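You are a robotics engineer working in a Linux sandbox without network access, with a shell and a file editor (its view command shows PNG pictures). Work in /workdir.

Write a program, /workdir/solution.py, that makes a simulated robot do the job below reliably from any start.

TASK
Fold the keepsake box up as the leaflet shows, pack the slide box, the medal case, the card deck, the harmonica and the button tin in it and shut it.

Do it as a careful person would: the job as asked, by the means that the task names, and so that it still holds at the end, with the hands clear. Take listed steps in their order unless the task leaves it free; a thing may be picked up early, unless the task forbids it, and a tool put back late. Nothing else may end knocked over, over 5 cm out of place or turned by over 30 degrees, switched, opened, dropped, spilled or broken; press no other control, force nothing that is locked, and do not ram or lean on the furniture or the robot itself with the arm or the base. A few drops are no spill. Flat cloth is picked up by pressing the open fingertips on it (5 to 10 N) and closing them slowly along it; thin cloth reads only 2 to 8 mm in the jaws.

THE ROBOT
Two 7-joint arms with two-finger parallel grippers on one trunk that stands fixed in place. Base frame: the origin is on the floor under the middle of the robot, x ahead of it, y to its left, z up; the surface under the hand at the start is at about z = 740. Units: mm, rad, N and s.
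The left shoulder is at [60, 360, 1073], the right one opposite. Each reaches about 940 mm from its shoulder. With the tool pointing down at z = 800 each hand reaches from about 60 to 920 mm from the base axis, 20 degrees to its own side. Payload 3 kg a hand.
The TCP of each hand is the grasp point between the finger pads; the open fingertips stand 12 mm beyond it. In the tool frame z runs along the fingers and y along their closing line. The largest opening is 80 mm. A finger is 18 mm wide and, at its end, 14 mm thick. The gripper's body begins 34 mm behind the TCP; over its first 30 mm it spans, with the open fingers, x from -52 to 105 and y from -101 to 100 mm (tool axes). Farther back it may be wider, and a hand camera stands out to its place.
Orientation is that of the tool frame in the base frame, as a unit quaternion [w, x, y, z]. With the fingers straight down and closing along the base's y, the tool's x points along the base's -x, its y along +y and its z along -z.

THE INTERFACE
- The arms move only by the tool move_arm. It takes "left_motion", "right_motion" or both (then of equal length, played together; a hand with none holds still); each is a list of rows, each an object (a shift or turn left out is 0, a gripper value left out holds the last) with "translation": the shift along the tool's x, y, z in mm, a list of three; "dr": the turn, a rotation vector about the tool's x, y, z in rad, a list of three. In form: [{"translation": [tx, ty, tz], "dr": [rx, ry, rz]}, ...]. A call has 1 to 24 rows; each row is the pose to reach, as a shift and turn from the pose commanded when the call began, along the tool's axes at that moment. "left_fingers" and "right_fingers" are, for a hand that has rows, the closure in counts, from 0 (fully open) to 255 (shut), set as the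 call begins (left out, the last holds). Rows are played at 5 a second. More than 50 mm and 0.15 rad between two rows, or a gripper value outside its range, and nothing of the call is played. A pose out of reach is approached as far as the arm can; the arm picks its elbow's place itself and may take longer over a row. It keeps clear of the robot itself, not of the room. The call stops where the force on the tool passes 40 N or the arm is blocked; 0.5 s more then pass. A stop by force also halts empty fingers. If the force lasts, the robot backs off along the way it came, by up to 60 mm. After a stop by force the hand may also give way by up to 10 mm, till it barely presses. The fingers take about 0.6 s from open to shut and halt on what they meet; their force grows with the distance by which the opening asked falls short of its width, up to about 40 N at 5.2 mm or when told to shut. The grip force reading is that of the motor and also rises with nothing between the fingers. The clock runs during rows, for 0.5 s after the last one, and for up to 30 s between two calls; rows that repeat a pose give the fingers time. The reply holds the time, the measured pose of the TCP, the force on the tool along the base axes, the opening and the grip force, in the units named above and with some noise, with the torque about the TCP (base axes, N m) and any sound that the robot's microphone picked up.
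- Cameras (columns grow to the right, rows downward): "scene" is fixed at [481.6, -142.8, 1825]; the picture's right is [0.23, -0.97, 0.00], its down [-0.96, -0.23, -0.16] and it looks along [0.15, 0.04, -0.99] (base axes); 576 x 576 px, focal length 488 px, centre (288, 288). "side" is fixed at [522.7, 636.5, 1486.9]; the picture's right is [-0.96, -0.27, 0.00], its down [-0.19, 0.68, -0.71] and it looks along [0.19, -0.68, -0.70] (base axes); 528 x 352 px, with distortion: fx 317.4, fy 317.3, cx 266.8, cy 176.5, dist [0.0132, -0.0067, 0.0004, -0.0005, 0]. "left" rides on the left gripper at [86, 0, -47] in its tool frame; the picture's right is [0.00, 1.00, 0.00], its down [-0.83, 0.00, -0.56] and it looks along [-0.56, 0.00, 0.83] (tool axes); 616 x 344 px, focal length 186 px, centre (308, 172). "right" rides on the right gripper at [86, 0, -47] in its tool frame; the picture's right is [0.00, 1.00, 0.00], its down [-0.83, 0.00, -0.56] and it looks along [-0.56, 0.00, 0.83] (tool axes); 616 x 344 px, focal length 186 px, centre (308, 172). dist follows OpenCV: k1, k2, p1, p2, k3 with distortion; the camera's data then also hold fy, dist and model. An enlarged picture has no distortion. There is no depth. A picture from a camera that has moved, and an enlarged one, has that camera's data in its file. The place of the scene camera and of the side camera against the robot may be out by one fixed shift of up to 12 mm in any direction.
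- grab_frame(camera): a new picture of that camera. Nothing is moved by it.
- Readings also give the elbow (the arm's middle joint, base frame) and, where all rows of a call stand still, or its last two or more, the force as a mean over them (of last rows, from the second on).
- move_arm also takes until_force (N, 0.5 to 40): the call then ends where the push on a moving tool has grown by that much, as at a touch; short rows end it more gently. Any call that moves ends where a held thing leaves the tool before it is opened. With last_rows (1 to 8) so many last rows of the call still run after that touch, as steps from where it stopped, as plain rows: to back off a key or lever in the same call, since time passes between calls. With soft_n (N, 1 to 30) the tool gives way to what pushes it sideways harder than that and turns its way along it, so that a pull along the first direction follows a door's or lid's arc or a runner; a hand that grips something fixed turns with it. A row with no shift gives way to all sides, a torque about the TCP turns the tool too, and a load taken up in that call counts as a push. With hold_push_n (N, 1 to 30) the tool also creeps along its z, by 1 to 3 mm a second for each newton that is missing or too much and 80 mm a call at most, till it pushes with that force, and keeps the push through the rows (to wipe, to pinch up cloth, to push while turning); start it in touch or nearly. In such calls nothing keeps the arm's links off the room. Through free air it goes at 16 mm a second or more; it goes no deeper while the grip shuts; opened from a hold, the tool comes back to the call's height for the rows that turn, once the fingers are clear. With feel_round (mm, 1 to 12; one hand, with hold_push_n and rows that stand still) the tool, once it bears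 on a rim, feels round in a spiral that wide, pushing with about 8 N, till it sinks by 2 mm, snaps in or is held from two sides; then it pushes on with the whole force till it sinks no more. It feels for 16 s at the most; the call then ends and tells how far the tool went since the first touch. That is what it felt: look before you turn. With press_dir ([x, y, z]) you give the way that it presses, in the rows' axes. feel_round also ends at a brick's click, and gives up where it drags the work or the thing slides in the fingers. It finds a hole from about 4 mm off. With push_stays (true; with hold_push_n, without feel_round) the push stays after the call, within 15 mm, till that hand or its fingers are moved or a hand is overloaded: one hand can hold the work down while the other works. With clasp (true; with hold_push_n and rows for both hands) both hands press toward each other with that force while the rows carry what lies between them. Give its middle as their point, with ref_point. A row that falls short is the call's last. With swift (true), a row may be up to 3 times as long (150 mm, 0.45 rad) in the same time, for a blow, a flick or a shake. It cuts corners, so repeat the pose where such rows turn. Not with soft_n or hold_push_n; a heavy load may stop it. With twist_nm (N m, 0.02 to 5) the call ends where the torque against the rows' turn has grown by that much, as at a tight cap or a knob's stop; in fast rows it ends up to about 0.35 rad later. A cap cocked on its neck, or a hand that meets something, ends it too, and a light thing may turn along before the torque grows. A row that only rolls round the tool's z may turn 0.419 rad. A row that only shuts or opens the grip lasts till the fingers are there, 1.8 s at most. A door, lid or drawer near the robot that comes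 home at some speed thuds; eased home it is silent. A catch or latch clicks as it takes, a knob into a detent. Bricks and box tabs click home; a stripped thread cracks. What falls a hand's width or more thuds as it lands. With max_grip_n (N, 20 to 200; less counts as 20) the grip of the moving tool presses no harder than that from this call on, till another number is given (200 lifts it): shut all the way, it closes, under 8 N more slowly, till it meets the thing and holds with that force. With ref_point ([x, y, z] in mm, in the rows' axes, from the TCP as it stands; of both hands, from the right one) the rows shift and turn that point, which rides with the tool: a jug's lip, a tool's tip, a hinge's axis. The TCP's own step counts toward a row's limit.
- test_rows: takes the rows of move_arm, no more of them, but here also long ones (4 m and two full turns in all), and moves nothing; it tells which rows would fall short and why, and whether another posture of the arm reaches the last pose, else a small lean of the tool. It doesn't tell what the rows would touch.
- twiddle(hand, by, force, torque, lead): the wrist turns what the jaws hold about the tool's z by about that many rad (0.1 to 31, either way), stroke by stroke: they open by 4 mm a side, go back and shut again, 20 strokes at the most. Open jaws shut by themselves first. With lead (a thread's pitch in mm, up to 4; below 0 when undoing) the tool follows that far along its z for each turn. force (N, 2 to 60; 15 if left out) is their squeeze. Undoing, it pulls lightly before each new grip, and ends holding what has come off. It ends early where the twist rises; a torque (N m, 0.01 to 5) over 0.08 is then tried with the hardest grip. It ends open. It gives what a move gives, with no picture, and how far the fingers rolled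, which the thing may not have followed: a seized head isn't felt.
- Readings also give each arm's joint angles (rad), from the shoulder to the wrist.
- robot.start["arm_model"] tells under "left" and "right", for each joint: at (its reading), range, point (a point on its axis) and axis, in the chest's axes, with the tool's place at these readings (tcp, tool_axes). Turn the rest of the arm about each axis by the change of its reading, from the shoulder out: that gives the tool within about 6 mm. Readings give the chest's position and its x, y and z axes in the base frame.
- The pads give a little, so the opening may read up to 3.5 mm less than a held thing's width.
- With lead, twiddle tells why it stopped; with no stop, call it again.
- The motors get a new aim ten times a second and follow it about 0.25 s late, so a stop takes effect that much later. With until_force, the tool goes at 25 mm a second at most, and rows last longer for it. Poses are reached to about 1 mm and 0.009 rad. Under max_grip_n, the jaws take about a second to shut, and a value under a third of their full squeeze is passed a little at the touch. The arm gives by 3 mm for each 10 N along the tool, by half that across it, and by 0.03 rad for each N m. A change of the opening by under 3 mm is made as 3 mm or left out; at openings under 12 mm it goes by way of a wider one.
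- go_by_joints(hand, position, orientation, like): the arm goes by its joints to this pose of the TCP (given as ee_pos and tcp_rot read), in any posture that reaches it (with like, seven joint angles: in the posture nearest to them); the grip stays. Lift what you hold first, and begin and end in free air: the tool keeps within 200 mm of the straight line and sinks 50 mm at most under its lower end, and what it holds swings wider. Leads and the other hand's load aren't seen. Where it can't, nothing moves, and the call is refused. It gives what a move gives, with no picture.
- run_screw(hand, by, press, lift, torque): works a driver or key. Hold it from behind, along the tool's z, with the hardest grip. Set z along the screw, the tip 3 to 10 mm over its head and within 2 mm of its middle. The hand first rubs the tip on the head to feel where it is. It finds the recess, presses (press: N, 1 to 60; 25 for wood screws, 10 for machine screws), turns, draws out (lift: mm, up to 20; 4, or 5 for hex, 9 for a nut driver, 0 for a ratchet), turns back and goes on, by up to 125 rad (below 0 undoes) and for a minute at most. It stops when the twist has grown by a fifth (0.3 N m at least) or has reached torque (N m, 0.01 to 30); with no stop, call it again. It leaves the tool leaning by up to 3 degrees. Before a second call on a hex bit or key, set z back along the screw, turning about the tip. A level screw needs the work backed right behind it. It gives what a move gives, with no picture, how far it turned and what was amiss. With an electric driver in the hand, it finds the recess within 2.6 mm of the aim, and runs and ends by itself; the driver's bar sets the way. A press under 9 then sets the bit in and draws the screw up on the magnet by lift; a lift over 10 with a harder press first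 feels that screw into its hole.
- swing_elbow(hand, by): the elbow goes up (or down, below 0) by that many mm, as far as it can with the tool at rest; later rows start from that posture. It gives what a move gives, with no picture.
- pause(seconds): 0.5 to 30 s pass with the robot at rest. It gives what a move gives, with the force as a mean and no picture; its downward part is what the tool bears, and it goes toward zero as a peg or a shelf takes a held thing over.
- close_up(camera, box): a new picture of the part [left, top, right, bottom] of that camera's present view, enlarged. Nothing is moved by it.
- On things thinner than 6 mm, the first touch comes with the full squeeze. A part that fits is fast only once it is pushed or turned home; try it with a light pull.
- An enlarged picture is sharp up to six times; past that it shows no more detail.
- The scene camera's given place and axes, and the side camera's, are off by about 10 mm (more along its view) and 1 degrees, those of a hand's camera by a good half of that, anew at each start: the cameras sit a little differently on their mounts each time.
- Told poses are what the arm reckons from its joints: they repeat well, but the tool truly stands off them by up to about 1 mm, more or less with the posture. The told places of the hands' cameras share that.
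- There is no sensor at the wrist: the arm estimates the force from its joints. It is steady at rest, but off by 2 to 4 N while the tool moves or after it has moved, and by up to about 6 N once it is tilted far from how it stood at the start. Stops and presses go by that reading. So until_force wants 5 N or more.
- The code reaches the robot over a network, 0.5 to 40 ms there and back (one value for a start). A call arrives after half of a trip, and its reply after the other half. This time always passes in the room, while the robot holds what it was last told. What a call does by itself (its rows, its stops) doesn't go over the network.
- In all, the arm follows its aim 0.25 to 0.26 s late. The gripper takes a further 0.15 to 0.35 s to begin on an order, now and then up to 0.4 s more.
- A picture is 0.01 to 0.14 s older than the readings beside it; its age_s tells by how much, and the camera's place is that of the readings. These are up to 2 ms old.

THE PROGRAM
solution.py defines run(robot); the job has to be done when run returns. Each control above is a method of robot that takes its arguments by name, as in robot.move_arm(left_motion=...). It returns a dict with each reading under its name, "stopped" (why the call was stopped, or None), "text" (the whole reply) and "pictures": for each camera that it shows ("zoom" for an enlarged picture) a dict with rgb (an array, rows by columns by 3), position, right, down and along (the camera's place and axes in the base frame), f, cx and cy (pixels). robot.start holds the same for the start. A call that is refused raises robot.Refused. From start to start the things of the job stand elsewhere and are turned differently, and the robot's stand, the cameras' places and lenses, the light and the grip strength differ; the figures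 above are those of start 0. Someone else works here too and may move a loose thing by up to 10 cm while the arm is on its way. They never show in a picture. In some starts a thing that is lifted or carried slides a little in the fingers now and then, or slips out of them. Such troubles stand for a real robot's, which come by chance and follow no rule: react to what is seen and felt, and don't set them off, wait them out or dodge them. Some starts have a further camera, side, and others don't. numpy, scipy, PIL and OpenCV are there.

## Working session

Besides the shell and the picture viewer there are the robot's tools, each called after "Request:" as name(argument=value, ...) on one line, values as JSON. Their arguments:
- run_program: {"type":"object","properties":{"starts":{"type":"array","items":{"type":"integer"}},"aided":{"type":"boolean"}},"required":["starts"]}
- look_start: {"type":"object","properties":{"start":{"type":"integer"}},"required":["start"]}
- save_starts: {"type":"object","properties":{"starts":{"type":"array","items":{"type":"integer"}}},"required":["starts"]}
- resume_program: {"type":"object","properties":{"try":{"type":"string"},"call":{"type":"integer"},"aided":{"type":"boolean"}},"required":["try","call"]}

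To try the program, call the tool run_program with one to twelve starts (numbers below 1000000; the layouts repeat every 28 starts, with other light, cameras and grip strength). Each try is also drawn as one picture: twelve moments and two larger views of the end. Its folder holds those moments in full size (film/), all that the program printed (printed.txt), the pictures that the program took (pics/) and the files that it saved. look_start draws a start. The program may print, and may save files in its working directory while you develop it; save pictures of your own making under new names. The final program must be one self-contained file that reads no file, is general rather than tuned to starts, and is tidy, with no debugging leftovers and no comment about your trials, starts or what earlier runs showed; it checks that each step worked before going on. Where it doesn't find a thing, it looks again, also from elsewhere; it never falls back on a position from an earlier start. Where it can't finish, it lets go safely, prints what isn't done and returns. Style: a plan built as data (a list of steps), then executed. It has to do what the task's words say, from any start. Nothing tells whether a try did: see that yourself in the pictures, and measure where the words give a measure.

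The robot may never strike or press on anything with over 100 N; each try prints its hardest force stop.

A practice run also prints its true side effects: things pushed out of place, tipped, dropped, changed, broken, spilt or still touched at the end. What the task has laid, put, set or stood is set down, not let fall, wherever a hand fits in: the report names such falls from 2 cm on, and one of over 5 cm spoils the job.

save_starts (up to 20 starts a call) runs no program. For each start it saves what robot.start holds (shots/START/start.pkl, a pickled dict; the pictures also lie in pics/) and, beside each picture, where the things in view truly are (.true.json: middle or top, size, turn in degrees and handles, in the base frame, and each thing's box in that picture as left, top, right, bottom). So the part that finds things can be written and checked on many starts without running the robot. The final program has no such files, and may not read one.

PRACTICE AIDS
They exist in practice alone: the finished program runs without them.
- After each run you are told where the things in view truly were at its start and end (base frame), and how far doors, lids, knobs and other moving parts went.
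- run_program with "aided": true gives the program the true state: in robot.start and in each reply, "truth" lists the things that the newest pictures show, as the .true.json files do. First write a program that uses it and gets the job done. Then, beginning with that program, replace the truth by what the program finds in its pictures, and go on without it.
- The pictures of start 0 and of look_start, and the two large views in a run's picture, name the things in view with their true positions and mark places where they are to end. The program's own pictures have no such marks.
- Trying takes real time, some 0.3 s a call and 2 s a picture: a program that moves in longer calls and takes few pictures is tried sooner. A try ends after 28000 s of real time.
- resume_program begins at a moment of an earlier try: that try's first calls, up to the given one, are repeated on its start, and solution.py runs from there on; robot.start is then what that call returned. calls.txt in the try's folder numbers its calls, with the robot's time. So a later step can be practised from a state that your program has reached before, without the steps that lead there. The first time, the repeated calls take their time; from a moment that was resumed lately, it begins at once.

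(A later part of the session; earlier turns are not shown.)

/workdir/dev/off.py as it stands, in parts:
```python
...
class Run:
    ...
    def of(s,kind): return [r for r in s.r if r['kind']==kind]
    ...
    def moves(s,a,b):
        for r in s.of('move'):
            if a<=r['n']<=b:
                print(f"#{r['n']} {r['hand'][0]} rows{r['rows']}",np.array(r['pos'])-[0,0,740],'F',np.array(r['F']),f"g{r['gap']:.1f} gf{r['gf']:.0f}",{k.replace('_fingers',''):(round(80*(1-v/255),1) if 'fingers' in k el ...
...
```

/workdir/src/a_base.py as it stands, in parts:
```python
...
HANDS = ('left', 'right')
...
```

```bash
cd /workdir/dev; python3 - <<'E' | sed -E 's/ (NS|FS|nbe|fbe)=[-0-9na/]+//g' | cut -c1-150
from off import *
r=Run('082_start12'); r.moves(613,730)
E
```

```text
#614 l rows7 [589.7 247.6  56.7] F [ 0.9 -0.8 -0.9] g52.9 gf0 {'left': 52.1} T 593 -35 -1 FW=46 WT=42 IW=-1 nfe=84 ffe=85 
#615 l rows9 [590.2 213.4  79.4] F [ 1.1 -1.9 -0.3] g52.9 gf0 {'left': 52.1} T 593 -35 -1 FW=47 WT=50 nfe=84 ffe=85 
#616 l rows7 [590.6 180.6  85.1] F [ 0.6 -0.7 -0.4] g52.8 gf0 {'left': 52.1} T 593 -35 -1 FW=58 WT=60 IW=1 nfe=86 ffe=86 
#617 l rows6 [591.1 153.7  81.1] F [-0.6  0.6  0.2] g52.8 gf0 {'left': 52.1} T 593 -35 -1 FW=68 WT=68 IW=2 nfe=87 ffe=87 
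#618 l rows3 [591.1 144.2  71.2] F [ 1.9 -0.2  1. ] g53.0 gf0 {'left': 52.1} T 593 -35 -1 FW=70 WT=79 IW=4 nfe=87 ffe=88 
#619 l rows3 [591.8 134.   69.9] F [0.4 4.4 1.7] g35.5 gf1 {'left': 34.8} T 593 -35 -1 FW=91 WT=62 IW=2 nfe=93 ffe=92 
#620 l rows2 [592.2 132.5  62.8] F [2.4 2.3 5.1] g39.0 gf2 {'left': 37.3} T 593 -35 -1 FW=90 WT=72 IW=3 nfe=94 ffe=92 
#621 l rows3 [592.1 131.5  58.8] F [0.5 3.6 4.8] g35.6 gf2 {'left': 35.1} T 593 -35 -1 FW=91 WT=84 IW=6 nfe=94 ffe=92 
#622 l rows3 [592.4 130.3  55.1] F [0.3 5.6 4.5] g32.2 gf2 {'left': 31.7} T 593 -35 -1 FW=91 WT=95 IW=9 nfe=93 ffe=92 
#623 l rows2 [592.3 129.3  52.1] F [-2.3  7.6 12.9] g30.2 gf3 {'left': 28.9} T 593 -35 -1 FW=91 WT=99 IW=18 nfe=93 ffe=92 
#624 l rows1 [592.5 129.7  49.1] F [ 0.1  4.7 13.8] g27.8 gf6 {'left': 26.7} T 593 -35 -1 FW=90 WT=99 IW=28 nfe=92 ffe=92 
#625 l rows1 [592.6 130.6  45.7] F [-1.6  4.7 11.6] g24.2 gf10 {'left': 24.2} T 593 -35 -1 FW=90 WT=98 IW=42 nfe=91 ffe=91 
#626 l rows1 [592.3 130.5  42.4] F [ 1.2  0.9 -1.4] g23.7 gf5 {'left': 22.0} T 593 -35 -1 FW=90 WT=98 IW=49 nfe=91 ffe=91 STOP
#627 l rows1 [592.4 130.7  41.9] F [0.9 3.1 9.3] g23.5 gf4 {'left': 22.0} T 593 -35 -1 FW=90 WT=98 IW=50 nfe=90 ffe=90 
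#628 l rows1 [592.3 132.9  40.5] F [-0.6  4.8 11.1] g18.9 gf29 {'left': 19.1} T 593 -35 -1 FW=90 WT=97 IW=61 nfe=90 ffe=90 
#629 l rows1 [592.3 132.9  40.5] F [ 0.8  2.9 14.6] g18.9 gf13 {'left': 16.3} T 593 -35 -1 FW=90 WT=97 IW=60 nfe=90 ffe=90 
#630 l rows1 [592.3 133.   40.5] F [ 0.   0.6 16.1] g18.9 gf24 {'left': 12.9} T 593 -35 -1 FW=90 WT=97 IW=60 nfe=90 ffe=90 
#631 l rows1 [592.3 133.1  40.5] F [-0.8 -1.8 17.8] g18.7 gf24 {'left': 9.4} T 593 -35 -1 FW=90 WT=97 IW=61 nfe=90 ffe=90 
#632 l rows4 [592.5 134.5  40.5] F [-4.5  1.2 22.1] g17.9 gf18 {'left': 13.5} T 593 -35 -1 FW=89 WT=96 IW=63 nfe=90 ffe=90 
#633 l rows2 [592.6 134.2  39.9] F [-7.5  4.  37. ] g18.5 gf20 {} T 593 -35 -1 FW=89 WT=96 IW=63 nfe=90 ffe=90 
#635 l rows5 [592.7 134.1  39.7] F [ 1.2 -1.1 17.7] g18.2 gf30 {'left': 10.0} T 593 -35 -1 FW=89 WT=96 IW=64 nfe=90 ffe=90 
#636 l rows2 [592.7 134.   39.7] F [-3.8  2.4 34.6] g17.9 gf30 {} T 593 -35 -1 FW=89 WT=95 IW=65 nfe=90 ffe=90 
#638 l rows5 [590.7 134.6  30.4] F [-0.4 -3.4  0.1] g30.4 gf1 {'left': 30.1} T 593 -35 -1 FW=89 WT=96 IW=62 nfe=90 ffe=90 
#639 l rows2 [591.1 134.2  25.5] F [-0.6 -4.4  5.7] g30.6 gf2 {} T 593 -35 -1 FW=89 WT=97 IW=63 nfe=90 ffe=90 
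#640 l rows1 [590.9 133.5  23.7] F [ 1.4 -4.7  6.3] g30.7 gf2 {} T 593 -35 -1 FW=89 WT=97 IW=63 nfe=90 ffe=90 
#641 l rows1 [590.5 132.8  22. ] F [ 1.3 -5.1  8.2] g30.9 gf3 {} T 593 -35 -1 FW=89 WT=97 IW=63 nfe=90 ffe=90 
#642 l rows1 [589.9 132.4  20.5] F [ 2.5 -7.7 12.9] g30.9 gf4 {} T 593 -35 -1 FW=89 WT=96 IW=63 nfe=90 ffe=90 
#643 l rows1 [589.9 132.5  20.5] F [ 0.1 -5.4 18.3] g30.9 gf3 {} T 593 -35 -1 FW=89 WT=96 IW=63 nfe=90 ffe=90 
#644 l rows1 [590.  132.5  20.4] F [ 0.  -3.1 25.2] g30.9 gf3 {} T 593 -35 -1 FW=89 WT=96 IW=63 nfe=90 ffe=90 
#645 l rows1 [590.1 132.5  20.4] F [ 0.2 -1.1 29.6] g30.9 gf3 {} T 593 -35 -1 FW=89 WT=96 IW=63 nfe=90 ffe=90 
#647 l rows9 [589.3 132.7  28.3] F [ 0.  -8.6 -5.8] g21.8 gf24 {'left': 13.5} T 593 -36 -1 tilt2 FW=89 WT=87 IW=77 BW=2 nfe=90 ffe=90 
#648 l rows2 [589.7 134.2  22.9] F [-1.6 -5.1 -1.4] g20.9 gf26 {} T 593 -37 -1 FW=89 WT=84 IW=81 nfe=90 ffe=90 
#649 l rows1 [589.9 134.6  21.5] F [ 1.4 -3.7  1.9] g20.3 gf25 {} T 593 -37 -1 FW=89 WT=83 IW=84 nfe=90 ffe=90 
#650 l rows1 [589.9 134.7  21.6] F [-0.2 -3.7  7.7] g20.2 gf25 {} T 593 -37 -1 FW=89 WT=82 IW=84 nfe=90 ffe=90 
#651 l rows1 [589.9 134.8  21.6] F [ 0.3 -1.7 14. ] g20.2 gf24 {} T 593 -37 -1 FW=89 WT=82 IW=84 nfe=90 ffe=90 
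#652 l rows1 [589.9 134.8  21.6] F [-1.  -1.6 21.4] g20.0 gf24 {} T 593 -37 -1 FW=89 WT=82 IW=85 nfe=90 ffe=90 
#653 l rows1 [589.8 134.9  21.6] F [ 0.   0.  25.8] g19.9 gf23 {} T 593 -37 -1 FW=89 WT=82 IW=85 nfe=90 ffe=90 
#654 l rows1 [589.8 135.   21.6] F [-1.1  1.1 28.4] g19.6 gf29 {} T 593 -37 -1 FW=89 WT=81 IW=86 nfe=90 ffe=90 
#656 l rows9 [589.5 135.3  28.3] F [-1.6 -3.2 -6.2] g17.3 gf23 {'left': 10.0} T 593 -37 -1 tilt2 FW=89 WT=77 IW=92 BW=2 nfe=90 ffe=90 
#657 l rows2 [590.1 136.4  22.5] F [-2.5 -1.2 -0.8] g16.5 gf21 {} T 593 -37 -1 FW=89 WT=75 IW=95 nfe=90 ffe=90 
#658 l rows1 [590.3 136.6  22. ] F [-3.  -0.2  4.6] g16.2 gf19 {} T 593 -37 -1 FW=89 WT=75 IW=96 nfe=90 ffe=90 
#659 l rows1 [590.3 136.8  22.1] F [-1.3 -1.3  7.9] g15.7 gf28 {} T 593 -37 -1 FW=89 WT=74 IW=98 nfe=90 ffe=90 
#660 l rows1 [590.3 136.9  22.1] F [-3.3  0.  14.9] g15.5 gf26 {} T 593 -37 -1 FW=89 WT=74 IW=98 nfe=90 ffe=90 
#661 l rows1 [590.2 137.1  22.4] F [ 0.2  0.6 23.5] g15.3 gf26 {} T 593 -37 -1 FW=89 WT=73 IW=98 nfe=90 ffe=90 
#662 l rows1 [590.2 137.1  22.4] F [-1.8  0.9 23.7] g15.2 gf18 {} T 593 -37 -1 FW=89 WT=73 IW=99 nfe=90 ffe=90 
#663 l rows1 [590.2 137.2  22.4] F [ 1.9  1.1 29.6] g15.1 gf17 {} T 593 -37 -1 FW=89 WT=73 IW=99 nfe=90 ffe=90 
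#665 l rows9 [591.  136.8  31.5] F [0.2 0.  0.6] g30.0 gf0 {'left': 30.1} T 593 -37 -1 FW=89 WT=73 IW=100 nfe=90 ffe=90 
#666 l rows2 [590.9 136.4  24.3] F [ 1.3 -2.4 -0.2] g30.3 gf1 {} T 593 -37 -1 FW=88 WT=73 IW=89 nfe=90 ffe=90 
#667 l rows1 [590.6 136.5  22.2] F [ 0.  -1.8  3.2] g30.2 gf1 {} T 593 -37 -1 FW=88 WT=76 IW=87 nfe=90 ffe=90 
#668 l rows1 [590.6 136.3  21.7] F [ 1.8 -2.8  7.2] g30.2 gf1 {} T 593 -37 -1 FW=88 WT=81 IW=82 nfe=90 ffe=90 
#669 l rows1 [590.9 135.8  20.8] F [ 2.1 -4.6 11.1] g30.2 gf0 {} T 593 -37 -1 FW=89 WT=88 IW=75 nfe=90 ffe=90 
#670 l rows1 [591.  135.7  20.6] F [ 1.8 -1.9 16.2] g30.2 gf1 {} T 593 -37 -1 FW=89 WT=89 IW=74 nfe=90 ffe=90 
#671 l rows1 [591.  135.7  20.6] F [ 1.6 -2.3 23.1] g30.2 gf0 {} T 593 -37 -1 FW=89 WT=89 IW=74 nfe=90 ffe=90 
#672 l rows1 [591.1 135.6  20.5] F [-1.  -0.7 30.6] g30.2 gf0 {} T 593 -37 -1 FW=89 WT=89 IW=73 nfe=90 ffe=90 
#674 l rows10 [590.4 136.7  29.4] F [ 0.7 -3.4 -4.1] g14.6 gf7 {'left': 13.5} T 593 -37 -1 tilt2 FW=89 WT=72 IW=100 BW=2 nfe=90 ffe=90 
#675 l rows2 [590.6 137.3  23.4] F [-3.  -0.3 -1. ] g15.0 gf7 {} T 593 -37 -1 FW=89 WT=72 IW=100 nfe=90 ffe=90 
#676 l rows1 [590.6 137.   22.7] F [-0.8 -0.3  3.9] g15.0 gf7 {} T 593 -37 -1 FW=89 WT=72 IW=101 nfe=90 ffe=90 
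#677 l rows1 [590.6 137.   22.7] F [-2.4  1.   9.6] g15.0 gf7 {} T 593 -37 -1 FW=89 WT=72 IW=101 nfe=90 ffe=90 
#678 l rows1 [590.6 137.   22.5] F [-0.4  0.9 15.2] g14.8 gf7 {} T 593 -37 -1 FW=89 WT=72 IW=101 nfe=90 ffe=90 
#679 l rows1 [590.6 137.   22.4] F [-0.3  0.1 21.8] g14.8 gf7 {} T 593 -37 -1 FW=89 WT=72 IW=101 nfe=90 ffe=90 
#680 l rows1 [590.7 137.   22.4] F [ 0.2  2.  26.4] g14.8 gf7 {} T 593 -37 -1 FW=89 WT=72 IW=101 nfe=90 ffe=90 
#682 l rows9 [590.8 137.5  29.5] F [-2.  -0.9 -5.2] g12.5 gf11 {'left': 10.0} T 593 -36 -1 tilt2 FW=90 WT=70 IW=105 BW=2 nfe=90 ffe=90 
#683 l rows2 [590.7 138.   23.4] F [-2.2  1.7 -0.8] g12.6 gf11 {} T 593 -36 -1 FW=90 WT=70 IW=105 nfe=90 ffe=90 
#684 l rows1 [591.  137.8  22.8] F [-3.6  2.6  2.9] g12.6 gf11 {} T 593 -36 -1 FW=90 WT=70 IW=106 nfe=90 ffe=90 
#685 l rows1 [591.  137.8  22.8] F [-2.2  2.8 10.4] g12.5 gf11 {} T 593 -36 -1 FW=90 WT=70 IW=106 nfe=90 ffe=90 
#686 l rows1 [591.  137.8  22.7] F [-2.4  2.4 17. ] g12.5 gf10 {} T 593 -36 -1 FW=90 WT=70 IW=106 nfe=90 ffe=90 
#687 l rows1 [591.  137.9  22.7] F [ 0.5  1.7 20.7] g12.3 gf10 {} T 593 -36 -1 FW=90 WT=70 IW=106 nfe=90 ffe=90 
#688 l rows1 [591.  138.   22.6] F [ 0.5  1.4 27.6] g12.3 gf11 {} T 593 -36 -1 FW=90 WT=70 IW=106 nfe=90 ffe=90 
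#690 l rows9 [591.2 136.4  30.8] F [-0.4 -0.5 -0.7] g30.3 gf0 {'left': 30.1} T 593 -36 -1 FW=90 WT=70 IW=106 nfe=90 ffe=90 
#691 l rows2 [591.2 136.9  23.8] F [0.2 0.2 1. ] g30.3 gf0 {} T 593 -36 -1 FW=90 WT=70 IW=106 nfe=90 ffe=90 
#692 l rows1 [591.1 136.9  22.8] F [-0.8  0.   4.4] g30.3 gf0 {} T 593 -36 -1 FW=90 WT=70 IW=106 nfe=90 ffe=90 
#693 l rows1 [591.3 136.9  22.7] F [-0.1 -0.9 11. ] g30.3 gf0 {} T 593 -36 -1 FW=90 WT=70 IW=106 nfe=90 ffe=90 
#694 l rows1 [591.3 136.9  22.7] F [ 1.1 -0.2 17.2] g30.3 gf0 {} T 593 -36 -1 FW=90 WT=70 IW=106 nfe=90 ffe=90 
#695 l rows1 [591.3 136.9  22.7] F [-0.4  0.5 22.1] g30.3 gf0 {} T 593 -36 -1 FW=90 WT=70 IW=106 nfe=90 ffe=90 
#696 l rows1 [591.3 136.8  22.6] F [ 2.4  0.5 28.2] g30.3 gf0 {} T 593 -36 -1 FW=90 WT=70 IW=105 nfe=90 ffe=90 
#697 l rows1 [591.3 136.8  22.6] F [ 1.6  0.9 30.7] g30.3 gf0 {} T 593 -36 -1 FW=90 WT=70 IW=105 nfe=90 ffe=90 
#699 l rows6 [590.8 136.9  30.9] F [ 0.3 -0.9  0.2] g30.3 gf0 {} T 593 -36 -1 FW=90 WT=70 IW=106 nfe=90 ffe=90 
#700 l rows2 [591.3 137.4 100.6] F [ 1.  -1.  -0.3] g30.3 gf0 {} T 593 -36 -1 FW=90 WT=70 IW=106 nfe=90 ffe=90 
#701 l rows4 [587.9 272.7 112.3] F [ 0.6 -0.4  0.6] g30.3 gf0 {} T 593 -36 -1 FW=90 WT=70 IW=106 nfe=90 
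#704 l rows3 [590.  173.3 141.8] F [ 0.9  0.3 -1.1] g30.3 gf0 {} T 593 -36 -1 FW=90 WT=70 IW=105 nfe=90 
#707 l rows7 [589.1 248.2  56.3] F [ 1.  -0.7 -0.6] g52.3 gf0 {'left': 52.1} T 593 -36 -1 FW=90 WT=70 IW=105 nfe=90 ffe=90 
#708 l rows9 [589.3 213.6  78.4] F [ 2.4 -1.  -0.4] g52.3 gf0 {'left': 52.1} T 593 -36 -1 FW=90 WT=70 IW=105 nfe=90 ffe=90 
#709 l rows7 [590.  180.8  84.9] F [ 1.1 -0.7 -0.3] g52.3 gf0 {'left': 52.1} T 593 -36 -1 FW=90 WT=70 IW=105 nfe=90 ffe=90 
#710 l rows6 [590.3 153.4  80.3] F [ 0.5 -0.8 -0.2] g52.3 gf0 {'left': 52.1} T 593 -36 -1 FW=90 WT=70 IW=105 nfe=90 ffe=90 
#711 l rows3 [591.1 145.1  70.2] F [ 1.  -0.4 -0.8] g52.3 gf0 {'left': 52.1} T 593 -36 -1 FW=90 WT=70 IW=105 nfe=90 ffe=90 
#712 l rows3 [591.3 134.9  68.9] F [-0.5  4.5  1.8] g35.8 gf2 {'left': 34.8} T 593 -36 -1 FW=90 WT=69 IW=106 nfe=90 ffe=90 
#713 l rows2 [592.1 134.9  62.5] F [2.  4.6 3.6] g35.8 gf2 {'left': 37.3} T 593 -36 -1 FW=90 WT=56 IW=63 nfe=90 ffe=90 
#714 l rows3 [591.7 132.4  57.1] F [0.5 3.  1.3] g35.8 gf1 {'left': 35.1} T 593 -36 -1 FW=90 WT=56 IW=63 nfe=90 ffe=90 
#715 l rows3 [592.2 131.4  52.8] F [0.6 4.8 2.9] g32.2 gf2 {'left': 31.7} T 593 -36 -1 FW=90 WT=56 IW=63 nfe=90 ffe=90 
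#716 l rows2 [592.1 131.2  48. ] F [0.1 4.9 2.7] g29.0 gf3 {'left': 28.9} T 593 -36 -1 FW=90 WT=65 IW=68 nfe=90 ffe=90 
#717 l rows1 [592.  131.2  44.5] F [1.8 3.  3.6] g27.0 gf3 {'left': 26.7} T 593 -36 -1 FW=90 WT=68 IW=73 nfe=90 ffe=90 
#718 l rows1 [592.  132.9  42.7] F [-1.6  1.5  4. ] g23.8 gf2 {'left': 24.2} T 593 -36 -1 FW=89 WT=73 IW=77 nfe=90 ffe=90 STOP
#719 l rows1 [592.  131.9  42.1] F [-0.5  5.7  6.1] g24.2 gf3 {'left': 24.2} T 593 -36 -1 FW=90 WT=72 IW=76 nfe=90 ffe=90 
#720 l rows1 [592.1 132.5  39.7] F [1.6 5.9 7.3] g22.6 gf4 {'left': 22.0} T 593 -36 -1 FW=90 WT=75 IW=80 nfe=90 ffe=90 
#721 l rows1 [591.8 135.2  38.3] F [-1.3 -1.3 -0.5] g19.8 gf2 {'left': 19.1} T 594 -36 -1 FW=88 WT=76 IW=86 nfe=90 ffe=90 STOP
#722 l rows1 [592.1 133.4  37.8] F [0.7 1.9 4.7] g19.9 gf3 {'left': 19.1} T 594 -36 -1 FW=90 WT=76 IW=84 nfe=90 ffe=90 
#723 l rows1 [592.1 135.1  36.3] F [-0.2  1.7  4.3] g16.6 gf3 {'left': 16.3} T 594 -36 -1 FW=90 WT=77 IW=89 nfe=90 ffe=90 
#724 l rows1 [591.9 136.3  36.2] F [1.1 3.4 7.7] g14.2 gf7 {'left': 12.9} T 594 -36 -1 FW=90 WT=72 IW=98 nfe=90 ffe=90 
#725 l rows1 [591.9 136.8  36.2] F [-0.2  1.8  9.6] g13.3 gf15 {'left': 9.4} T 594 -36 -1 FW=90 WT=71 IW=101 nfe=90 ffe=90 
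#726 l rows4 [590.8 136.7  30.8] F [-0.5 -0.8  1.2] g15.6 gf6 {'left': 13.5} T 593 -36 -1 FW=89 WT=75 IW=96 nfe=90 ffe=90 STOP
#727 r rows4 [596.9 -50.4  15.5] F [ 1.4 -0.1  2. ] g19.6 gf0 {'max_grip_n': 200, 'right': 19.8} T 593 -35 -1 FW=89 WT=74 IW=96 nfe=90 ffe=90 
#728 r rows3 [594.4 -51.4 128. ] F [ 2.1  2.  -0.8] g19.9 gf0 {} T 594 -35 -1 FW=89 WT=74 IW=97 nfe=90 ffe=90 
#729 l rows4 [591.3 135.8  30. ] F [-1.  -1.4  1.5] g27.3 gf0 {'max_grip_n': 200, 'left': 27.0} T 594 -40 -1 FW=88 WT=73 IW=83 nfe=90 ffe=90 
#730 l rows3 [591.3 135.8 129.7] F [-0.1 -0.7 -0.6] g26.9 gf2 {} T 594 -48 -1 tilt14 FW=87 WT=71 IW=80 BW=2 nfe=90 ffe=90 
```

```bash
cd /workdir/dev; python3 - <<'E'
from off import *
for s in (0,5,10,12):
    r=Run(f'082_start{s}'); m=r.of('move')
    for h in HANDS:
        ask=None;X=[];shut=[];full=[]
        for x in m:
            if x['hand']!=h: continue
            if h+'_fingers' in x['opts']: ask=80*(1-x['opts'][h+'_fingers']/255)
            if ask is None: continue
            if ask==0 and x['gap']<0.5 and x['gf']>5: shut.append(x['gf'])
            elif ask==0 and x['gap']>2: full.append(x['gf'])
            elif x['gap']>40 and x['gf']>2 and x['rows']>=3: X.append((x['gap']-ask,x['gf']))
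        X=np.array(X)
        if len(X)>10:
            A=np.polyfit(X[:,0],X[:,1],1); print(s,h,len(X),A.round(2).tolist(),'ratio',np.median(X[:,1]/X[:,0]).round(2),'max',X[:,1].max(),'shut',np.median(shut),'held',np.median(full) if full else None)
E
python3 - <<'E' | sed -E 's/ (NS|FS|nbe|fbe|nfe|ffe)=[-0-9na/]+//g' | cut -c1-150
from off import *
r=Run('082_start10'); r.moves(572,598)
E
```

```text
0 right 74 [3.6, 0.47] ratio 3.75 max 15.9 shut 30.9 held 19.5
5 right 89 [2.56, -0.19] ratio 2.53 max 15.6 shut 20.5 held 24.5
10 right 118 [2.1, 0.63] ratio 2.34 max 14.3 shut 18.8 held 24.0
12 left 77 [2.61, 0.42] ratio 2.9 max 14.9 shut 23.4 held 18.3
#572 r rows3 [ 602.  -205.9   18.6] F [ 0.1  0.  -1.2] g79.9 gf0 {'right': 80.0} T 600 -29 0 WT=14 
#573 r rows2 [ 601.6 -205.9   13.9] F [-1.1  0.1  1.2] g79.9 gf0 {} T 600 -29 0 WT=14 
#574 r rows2 [ 601.6 -205.9   13.9] F [-1.7  0.   4. ] g79.9 gf0 {} T 600 -29 0 WT=14 
#575 r rows4 [ 602.  -204.3   14.1] F [-2.4 -0.7  4.6] g73.4 gf1 {'right': 72.5} T 600 -29 0 WT=14 
#576 r rows2 [ 602.  -204.3   14. ] F [-1.1 -3.4 12.6] g73.4 gf1 {} T 600 -29 0 WT=14 
#577 r rows2 [ 602.  -204.3   14. ] F [-1.5 -3.  21.4] g73.4 gf1 {} T 600 -29 0 WT=14 
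#578 r rows2 [ 602.  -204.3   14. ] F [-2.6 -3.3 24.3] g73.4 gf2 {} T 600 -29 0 WT=14 
#579 r rows3 [ 601.9 -204.3   14. ] F [ 0.5 -2.6 23.7] g73.2 gf9 {'right': 69.0} T 600 -29 0 WT=14 
#580 r rows3 [ 601.7 -203.6   15.1] F [-0.4 -2.5 20.7] g72.6 gf9 {} T 600 -29 0 WT=16 
#581 r rows3 [ 601.7 -203.5   15.1] F [-1.4 -4.6 25.1] g72.6 gf14 {'right': 66.8} T 600 -29 0 WT=16 
#582 r rows3 [ 601.7 -202.5   17. ] F [-1.4 -3.2 22.6] g72.1 gf13 {} T 600 -29 0 WT=19 IW=2 
#583 r rows3 [ 601.6 -201.6   18.9] F [ 2.2 -4.7 23.3] g71.6 gf12 {} T 600 -29 0 WT=22 IW=4 
#584 r rows3 [ 601.6 -200.4   20.8] F [-0.1 -3.8 25.9] g71.0 gf10 {} T 600 -29 0 WT=24 IW=6 
#585 r rows3 [ 601.8 -199.3   22.8] F [ 0.7 -2.4 23.5] g70.2 gf8 {} T 600 -29 0 WT=27 IW=7 
#586 r rows3 [ 601.6 -197.4   24.9] F [ 0.2 -3.6 26.3] g69.4 gf6 {} T 600 -29 0 WT=30 IW=9 
#587 r rows3 [ 601.6 -195.4   26.9] F [ 0.6 -5.  26.5] g68.0 gf3 {} T 600 -29 0 WT=34 IW=11 
#588 r rows3 [ 601.5 -192.8   27.7] F [ 2.8 -1.1 25.3] g64.0 gf0 {} T 600 -29 0 WT=15 
#589 r rows3 [ 601.2 -191.    26.9] F [ 2.1  0.2 24.8] g59.1 gf0 {'right': 60.9} T 600 -30 0 WT=15 
#590 r rows3 [ 601.  -188.7   28.3] F [-1.3 -5.6 28.7] g57.5 gf0 {} T 600 -30 0 WT=15 
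#591 r rows3 [ 601.2 -186.5   27.2] F [-0.2 -0.6 24.8] g52.1 gf0 {'right': 54.3} T 600 -30 0 WT=15 
#592 r rows3 [ 601.  -184.5   28.2] F [-1.  -4.8 29.4] g50.8 gf0 {} T 600 -30 0 WT=15 
#593 r rows3 [ 601.1 -182.1   27.4] F [ 1.3 -0.3 23.8] g45.1 gf0 {'right': 47.7} T 600 -30 0 WT=15 
#594 r rows3 [ 600.9 -180.5   28.1] F [-0.9 -3.3 30.4] g43.5 gf0 {} T 600 -30 0 WT=15 
#596 r rows3 [ 601.1 -182.4   29.6] F [ 0.9 -0.8 23.1] g48.6 gf0 {'right': 51.5} T 600 -30 0 WT=15 
#597 r rows3 [ 601.1 -184.5   31. ] F [-1.3 -1.9 21.2] g54.0 gf0 {'right': 56.5} T 600 -30 0 WT=15 
#598 r rows3 [ 601.  -187.    32.7] F [-1.3 -1.9 18.9] g59.4 gf0 {'right': 62.1} T 600 -30 0 WT=15 
```

```bash
cd /workdir/dev; python3 - <<'E'
from off import *
import re
for s,a,b in ((10,508,725),(5,464,608),(12,466,578)):
    r=Run(f'082_start{s}'); out=[]
    for x in r.of('move'):
        if a<=x['n']<=b:
            w=re.search(r'WT=(-?\d+)',x['truth']); i=re.search(r'IW=(-?\d+)',x['truth'])
            t=f"{w[1] if w else 0}+{i[1] if i else 0}"
            if not out or out[-1]!=t: out.append(t)
    print(s,' '.join(out))
E
cd ..; cut -c1-260 runs/041*/printed.txt | head -20; grep -n "wall top\|inner wall" runs/041*/*.txt | cut -c1-200 | head; cat dev/e12.py dev/e13.py 2>/dev/null | head -30
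```

```text
10 0+0 2+1 2+2 4+4 6+5 8+7 10+10 12+12 14+14 18+14 22+14 25+14 28+14 11+-1 11+0 11+-1 12+0 15+2 17+4 20+6 22+8 25+10 28+12 31+12 34+13 14+0 16+0 19+2 22+4 24+6 27+7 30+9 34+11 15+0 17+1 20+3 23+4 26+6 29+8 32+9 15+0 18+1 18+2 20+3 23+4 26+6 29+8 32+9 16+0 15+0 16+0 18+1 21+3 23+4 27+6 30+8 33+9 36+11 39+12 44+12 48+12 52+12 43+6 27+0 28+0 35+3 41+5 50+8 58+10 68+10 78+11 87+11 97+11 108+10 90+3 75+2 68+2
5 0+0 1+1 3+3 5+5 8+7 10+9 12+12 14+14 17+15 21+15 25+15 28+15 11+-1 11+0 11+-1 12+0 15+2 17+4 19+5 22+7 24+9 27+11 30+12 33+12 14+0 13+0 16+1 15+1 18+2 21+4 24+5 27+7 30+8 33+10 35+11 39+12 40+12 43+12 47+12 24+0 25+1 29+2 31+3 35+4 37+5 41+6 42+8 47+9 49+10 56+10 58+10 64+10 69+10 74+10 80+10 74+6 67+5 61+4 45+1 45+0 45+1 53+2 62+4 70+5 77+7 87+10 98+10 109+10 91+3 78+2 67+1
12 0+0 1+1 3+3 5+5 8+8 10+10 12+12 14+14 17+15 22+15 6+-1 6+0 6+-1 8+0 10+2 13+4 15+6 18+8 20+10 23+12 25+14 29+14 33+14 34+14 38+14 17+0 19+0 22+2 25+4 27+5 30+7 34+8 37+10 40+11 44+12 48+12 52+12 41+6 27+0 28+1 34+3 42+6 50+8 58+10 68+11 77+11 88+11 98+11 108+10 90+3 75+2 68+2
inner wall s:a0 g74.5/7 u4 z22 |t:a4 g74.0/6 u4 z22 |s:a4 g73.4/17 u5 z23 |8:a12 g72.9/16 u7 z22 |11:a16 g72.6/16 u8 z23 |14:a20 g72.1/14 u9 z24
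  rest 0.6000000000000001 [637.0, -22.0, 742.0]
inner wall s:a0 g74.0/7 u3 z20 |t:a4 g73.7/6 u6 z21 |s:a4 g73.2/18 u5 z21 |8:a12 g72.6/16 u9 z25 |11:a16 g72.4/16 u8 z23 |14:a21 g71.8/14 u9 z26
  rest 0.8999999999999999 [638.0, -13.0, 742.0]
inner wall s:a1 g72.6/6 u4 z20 |t:a4 g72.4/6 u6 z23 |s:a5 g71.6/17 u6 z22 |8:a13 g71.3/16 u6 z22 |11:a16 g71.0/16 u8 z23 |14:a21 g70.5/13 u10 z27
  rest 0.8 [639.0, -1.0, 742.0]
inner wall s:a0 g74.0/7 u3 z20 |t:a4 g73.7/7 u5 z23 |s:a4 g71.8/14 u6 z24 |8:a12 g71.3/12 u8 z21 |11:a16 g71.0/12 u9 z25 |14:a20 g70.5/11 u8 z25
  rest 0.6000000000000001 [638.0, 8.0, 742.0]
right back ear ['37/90', '92/90', '124/82', '136/81 g31/0', '149/81 g25/0', '161/81 g19/0'] rest 94/80 [638.0, 8.0, 742.0] 0.0
left back ear ['42/91', '91/91', '122/87', '134/86 g31/1', '146/86 g25/0', '158/86 g18/0'] rest 92/84 [639.0, 8.0, 742.0] 0.0
right front ear ['37/80', '91/90', '123/83', '127/81 g34/0', '134/82 g30/1', '138/82 g30/0'] rest 81/77 [638.0, 8.0, 742.0] -1.0
left front ear ['41/90', '93/91', '124/86', '128/83 g34/0', '134/84 g32/2', '137/84 g31/0'] rest 80/81 [638.0, 8.0, 742.0] -1.0
#134 snap [637.0, 9.0, 742.0] -1.0 0 {'left front ear': 79.8}
runs/041_start10/printed.txt:1:inner wall s:a0 g74.5/7 u4 z22 |t:a4 g74.0/6 u4 z22 |s:a4 g73.4/17 u5 z23 |8:a12 g72.9/16 u7 z22 |11:a16 g72.6/16 u8 z23 |14:a20 g72.1/14 u9 z24
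runs/041_start10/printed.txt:3:inner wall s:a0 g74.0/7 u3 z20 |t:a4 g73.7/6 u6 z21 |s:a4 g73.2/18 u5 z21 |8:a12 g72.6/16 u9 z25 |11:a16 g72.4/16 u8 z23 |14:a21 g71.8/14 u9 z26
runs/041_start10/printed.txt:5:inner wall s:a1 g72.6/6 u4 z20 |t:a4 g72.4/6 u6 z23 |s:a5 g71.6/17 u6 z22 |8:a13 g71.3/16 u6 z22 |11:a16 g71.0/16 u8 z23 |14:a21 g70.5/13 u10 z27
runs/041_start10/printed.txt:7:inner wall s:a0 g74.0/7 u3 z20 |t:a4 g73.7/7 u5 z23 |s:a4 g71.8/14 u6 z24 |8:a12 g71.3/12 u8 z21 |11:a16 g71.0/12 u9 z25 |14:a20 g70.5/11 u8 z25
def run(robot):
    b=Bot(robot); B=Box(b)
    b.move({'left':[([480,420,950],DOWN)],'right':[([500,-420,950],DOWN)]},{'left':80,'right':80})
    for h,x,y,cam in (('right',-90,-150,-90),('right',0,-150,-90),('left',-90,150,90),('left',-70,330,90)):
        R=B.R@rz(cam-180)@DOWN@rv([0,1,0],34)
        p=B.P(x,y,150)-R@np.array([86,0,-47])
        if h=='left' and y==150: b.go('right',[500,-420,950],DOWN)
        b.go(h,p,R); b.call('close_up',camera=h,box=[188,60,428,250])
def run(robot):
    b=Bot(robot); b.k=2.5; h='right'
    b.rise(h,[0,0,60]); b.go(h,[550,-330,930],DOWN); b.call('grab_frame',camera='scene'); B=Box(b)
    hold(b,'left',B,0,240,90)
    for n in ('right side','left side'): over(b,h,B,n,158,[0,-1,0])
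    snap(b,'side')
```

```bash
cd /workdir; for r in 052 053 055 057 058 059 060 061; do echo == $r; cut -c1-170 runs/${r}*/printed.txt | grep -v "^chest\|^stops\|allow" | head -24; done | cut -c1-150 | head -150
```

```text
== 052
0/2+65
['g3.0 0/2+65', '10:10/2+59 F-1,-4', '25:21/2+54 F-4,-3', '45:43/2+40 F-2,-4', '65:64/1+29 F-3,-3', '80:79/1+20 F-2,-4', '88:87/0+15 F-3,-4'] rest 48/
CALL 15
(50, 45) 51/2+45 [ 2  0 -2] g51.8/0 [-9.0, 741.0] s88,86 e86,84 []
(70, 46) 65/4+53 [ 1 -1 -1] g51.8/0 [-9.0, 741.0] s88,86 e87,84 []
(86, 48) 74/5+63 [0 1 0] g51.8/0 [-9.0, 741.0] s88,86 e88,84 []
(88, 62) 75/7+76 [1 1 0] g51.8/0 [-9.0, 741.0] s88,86 e88,84 []
(89, 76) 90/6+70 [ 0 -2  2] g35.4/1 [-9.0, 741.0] s88,86 e90,84 []
(89, 90) 90/8+81 [2 0 3] g38.6/1 [-9.0, 741.0] s88,86 e90,84 []
(89, 105) 90/9+98 [2 0 1] g34.8/2 [-8.0, 741.0] s88,86 e90,84 []
(89, 120) 90/10+108 [-2 -4  5] g30.0/5 [-8.0, 741.0] s88,86 e90,84 []
(90, 135) 90/11+119 [ 1 -2  5] g29.2/2 [-8.0, 741.0] s88,86 e90,84 []
  [stop] 30 stopped in row 2 (right hand): the held thing left the tool; the commanded pose is now the measured one
Traceback (most recent call last):
  File "solution.py", line 344, in run
    front2(b,h,B); snap(b,'right')
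    ~~~~~~^^^^^^^
  File "solution.py", line 306, in front2
    r=b.move({h:[q]},{h:g},step=5,astep=0.06)
  File "solution.py", line 59, in move
== 053
48/nan+35
(50, 45) 50/2+45 [ 2  0 -1] g51.8/0 [-9.0, 741.0] s88,86 e86,84 []
(70, 46) 64/4+53 [ 1  0 -2] g51.8/0 [-9.0, 741.0] s88,86 e87,84 []
(86, 48) 73/5+63 [0 2 0] g51.8/0 [-9.0, 741.0] s88,86 e88,84 []
(88, 62) 74/7+77 [0 1 0] g51.8/0 [-9.0, 741.0] s88,86 e88,84 []
(89, 76) 90/6+70 [ 0 -1  2] g35.1/1 [-9.0, 741.0] s88,86 e90,84 []
(89, 90) 90/8+80 [2 1 3] g38.3/1 [-9.0, 741.0] s88,86 e90,84 []
(89, 105) 90/9+94 [0 0 2] g35.6/0 [-9.0, 741.0] s88,86 e90,84 []
(89, 120) 90/11+105 [0 0 3] g31.9/0 [-9.0, 741.0] s88,86 e90,84 []
(90, 135) 90/11+117 [0 0 4] g29.4/2 [-9.0, 741.0] s88,86 e90,84 []
(90, 143) 90/14+130 [ 2 -2  4] g21.9/11 [-9.0, 741.0] s88,86 e90,84 []
  [stop] 17 stopped in row 1 (right hand): the held thing left the tool; the commanded pose is now the measured one
(90, 150) 90/16+131 [0 2 2] g24.6/2 [-9.0, 741.0] s88,87 e90,84 []
(90, 156) 90/17+132 [3 5 3] g23.0/4 [-9.0, 741.0] s88,87 e90,84 []
(90, 162) 90/22+132 [2 7 1] g20.8/10 [-9.0, 741.0] s88,88 e90,84 []
(90, 168) 90/32+129 [2 6 5] g17.8/6 [-9.0, 741.0] s88,88 e90,84 []
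(90, 174) 90/44+125 [2 5 3] g14.0/4 [-9.0, 741.0] s89,88 e90,84 []
(90, 180) 90/50+124 [1 5 4] g11.3/9 [-9.0, 741.0] s89,88 e90,84 []
91/57+122 8.9 ['left_mean force[-1.69, -0.11, 27.53]', 'right_mean force[-0.13, 2.71, 2.63]']
#25 snap [636.0, -9.0, 741.0] 0.0 0 {'inner wall': 121.9, 'front wall': 90.6, 'wall top': 57.1, 'left front ear': 90.0, 'left back ear': 88.4, 'right 
89/44+117
== 055
open 21.6 90/48+123 [ 0.   2.9 -0.2] 14.6 1.6 []
down 18.4 90/49+124 [-1.5  4.2  1.8] 14.6 1.9 []
down 14.8 90/50+123 [-1.2  4.3  1.1] 14.6 2.6 []
down 11.6 90/51+123 [-2.1  4.1  1.3] 14.6 2.0 []
down 11.5 90/51+123 [-4.5  3.4  8.4] 14.6 2.0 []
down 11.4 90/52+122 [-5.6  2.6 11.8] 14.3 1.3 []
down 11.2 90/54+120 [-6.7  2.  17.6] 14.3 0.2 []
shut 11.0 90/59+120 [-6.5  0.2 18. ] 8.9 24.1 []
down 11.0 90/59+120 [-10.3  -2.7  23.5] 8.9 24.0 []
down 11.0 90/59+120 [-12.3  -3.7  28.2] 8.9 24.1 []
89/47+112
#15 snap [636.0, -9.0, 741.0] 0.0 0 {'inner wall': 77.1, 'wall top': 32.1, 'left back ear': 88.4, 'right back ear': 86.2, 'left side': 89.1, 'right si
#16 snap [636.0, -9.0, 741.0] 0.0 0 {'inner wall': 77.1, 'wall top': 32.1, 'left back ear': 88.4, 'right back ear': 86.2, 'front wall': 52.1, 'left fr
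== 057
open 19.6 90/46+119 [-0.3  1.4  0.9] [-1.8 -0.1] 20.5 1.2 []
down 12.4 90/45+122 [-0.5  1.7  0.7] [-2.  -0.5] 20.2 0.8 []
down 12.1 90/46+121 [-2.7 -1.5  7. ] [-1.5  0. ] 20.2 1.2 []
down 11.4 90/51+115 [-4.3 -2.8 14.1] [-0.6 -0.3] 20.2 0.3 []
down 10.4 90/64+102 [-3.4 -4.  20.4] [-0.6 -0.1] 20.0 1.1 []
down 9.1 90/76+90 [-3.  -6.1 25.2] [-2.5  0.9] 21.1 3.3 []
up 8.8 90/79+87 [-1.3  1.  16.6] [-2.9  1.1] 20.5 2.0 []
shut 9.1 89/79+90 [-0.6  4.4 16.1] [-2.8  0.9] 19.2 14.8 []
shut 9.2 89/77+92 [ 1.   9.1 15.3] [-2.8  0.7] 18.4 23.9 []
down 9.3 89/77+93 [-1.4  6.2 20.7] [-1.9  0.4] 17.8 22.9 []
down 9.4 89/76+94 [-0.7  6.6 25.2] [-1.6  0.2] 17.6 23.0 []
down 9.4 89/76+94 [-1.8  5.9 28.9] [-2.1  0.5] 17.6 22.2 []
open 9.5 88/74+84 [ 4.8  6.3 13.4] [-2.9  0.8] 39.7 0.6 []
#17 snap [636.0, -9.0, 741.0] 0.0 0 {'inner wall': 76.7, 'wall top': 41.8, 'left back ear': 88.4, 'right back ear': 86.2, 'left side': 89.0, 'right si
== 058
open 20.1 90/50+123 [0.8 2.5 1.4] [-1.8 -0.2] 14.6 1.6 []
down 13.1 90/50+123 [0.  3.6 2. ] [-1.8 -0.2] 14.6 1.6 []
down 11.7 90/51+122 [-2.   0.3  7.6] [-1.4 -0.1] 14.3 1.8 []
down 11.5 90/53+120 [-1.6 -1.6 13.9] [-1.1 -0.3] 14.3 0.4 []
down 10.7 90/61+112 [-3.4 -4.1 22.3] [-0.5 -0.6] 14.6 4.3 []
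down 9.9 90/68+105 [-3.  -5.8 29. ] [-2.2  0.8] 15.1 5.4 []
wait 9.6 90/71+102 [-2.6 -5.6 28.2] [-2.3  1. ] 15.4 6.3 []
shut 9.6 89/71+103 [ 1.2 -1.5 23.4] [-2.9  1.1] 13.8 24.1 []
down 9.6 89/71+103 [ 0.  -2.1 27.2] [-2.6  1.1] 13.8 24.0 []
down 9.6 89/71+103 [-2.9 -3.2 33.4] [-1.8  1. ] 13.8 23.9 []
open 9.9 89/71+104 [ 4.7  0.5 12.7] [-3.3  1.6] 39.7 0.1 []
#14 snap [636.0, -9.0, 741.0] 0.0 0 {'inner wall': 77.2, 'wall top': 38.3, 'left back ear': 88.4, 'right back ear': 86.2, 'front wall': 52.1, 'left fr
== 059
start 9.9 90/71+102 [-2.6 -5.6 28.2] [-2.3  1. ] 15.4 6.2 []
ease 9.9 89/71+102 [ 0.7 -2.4 15.7] [-3.   1.2] 14.6 4.3 []
ease 10.1 89/71+102 [ 5.6 -0.4  8.9] [-3.7  1.3] 14.6 5.0 []
shut 17.3 90/63+117 [-0.8  3.9 -4. ] [-3.3  0.5] 9.2 3.3 []
down 17.3 90/63+117 [-0.5  2.8  0.5] [-3.1  0.5] 9.2 3.5 []
down 16.3 90/63+117 [-1.   2.3  3.2] [-3.   0.6] 9.2 3.4 []
down 13.8 90/62+117 [0.1 3.1 3.3] [-2.7  0.5] 9.2 3.1 []
down 11.6 90/62+118 [0.7 2.9 3.9] [-2.8  0.3] 9.2 3.7 []
down 10.8 90/62+118 [-0.9  2.   7.6] [-2.4  0.2] 9.2 2.7 []
down 10.8 90/62+117 [-2.9  1.  13.3] [-2.2  0.2] 9.2 3.4 []
open 11.2 89/60+102 [-0.4  0.   5.3] [-2.5  0.3] 40.5 0.3 []
#14 snap [636.0, -9.0, 741.0] 0.0 0 {'inner wall': 77.2, 'wall top': 37.5, 'left back ear': 88.4, 'right back ear': 86.2, 'left side': 89.0, 'right si
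== 060
start 10.8 90/62+117 [-2.9  1.  13.3] [-2.2  0.2] 9.2 3.0 []
down 10.6 90/64+115 [-0.9 -0.5 16.4] [-2.2  0. ] 9.2 3.4 []
down 9.8 90/70+109 [-3.6 -1.4 22.2] [-1.8 -0.1] 9.7 4.9 []
down 9.3 90/78+102 [-4.9 -4.4 24.7] [-1.5  0.1] 9.2 23.9 []
down 9.3 90/78+102 [-3.4 -5.5 28.3] [-1.3  0. ] 9.2 24.0 []
down 9.3 90/78+102 [-6.3 -6.8 34.8] [-1.  0.] 9.2 24.0 []
wait 9.2 90/78+102 [-5.9 -6.5 34.5] [-0.8  0.1] 9.5 24.4 []
open 9.1 90/79+100 [ 3.4 -1.3 13.2] [-2.4  0.7] 39.4 0.2 []
#10 snap [636.0, -9.0, 741.0] 0.0 0 {'wall top': 72.5, 'inner wall': 106.3, 'front wall': 89.7, 'left back ear': 88.4, 'right back ear': 86.2, 'left s
== 061
start 91.3 90/72+106 [0.3 1.4 0.5] [-0.2 -0.2] 39.4 0.0 []
at 11.0 90/72+107 [ 1.2  1.  -0.3] [-0.3 -0.5] 30.5 0.2 []
down 9.7 90/72+107 [1.  0.7 1.2] [ 0.1 -1. ] 30.5 0.1 []
down 9.6 90/72+107 [-1.5 -0.2  7.5] [ 0.2 -0.6] 30.5 0.2 []
down 9.3 90/74+105 [ 0.1 -0.5 10.5] [ 0.  -0.8] 30.5 0.1 []
down 8.8 90/79+100 [-2.2 -1.2 14.4] [ 0.7 -0.7] 30.5 0.0 []
down 8.8 90/79+100 [-1.1 -1.1 18. ] [ 0.7 -0.9] 30.5 0.1 ['heard:click, click']
down 8.6 90/80+100 [-4.  -4.2 24.7] [ 1.5 -1. ] 30.5 0.0 []
down 8.2 90/84+97 [-6.3 -5.6 28.1] [ 2.1 -1.4] 30.5 0.1 []
down 8.0 91/88+93 [-5.2 -6.  32.5] [ 2.1 -1. ] 30.5 0.0 []
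wait 7.9 91/88+92 [-5.1 -5.7 31.9] [ 1.7 -1. ] 30.5 0.1 []
#13 snap [636.0, -9.0, 741.0] 0.0 0 {'wall top': 86.9, 'inner wall': 92.3, 'front wall': 89.4, 'left back ear': 88.4, 'right back ear': 86.2, 'left si
```

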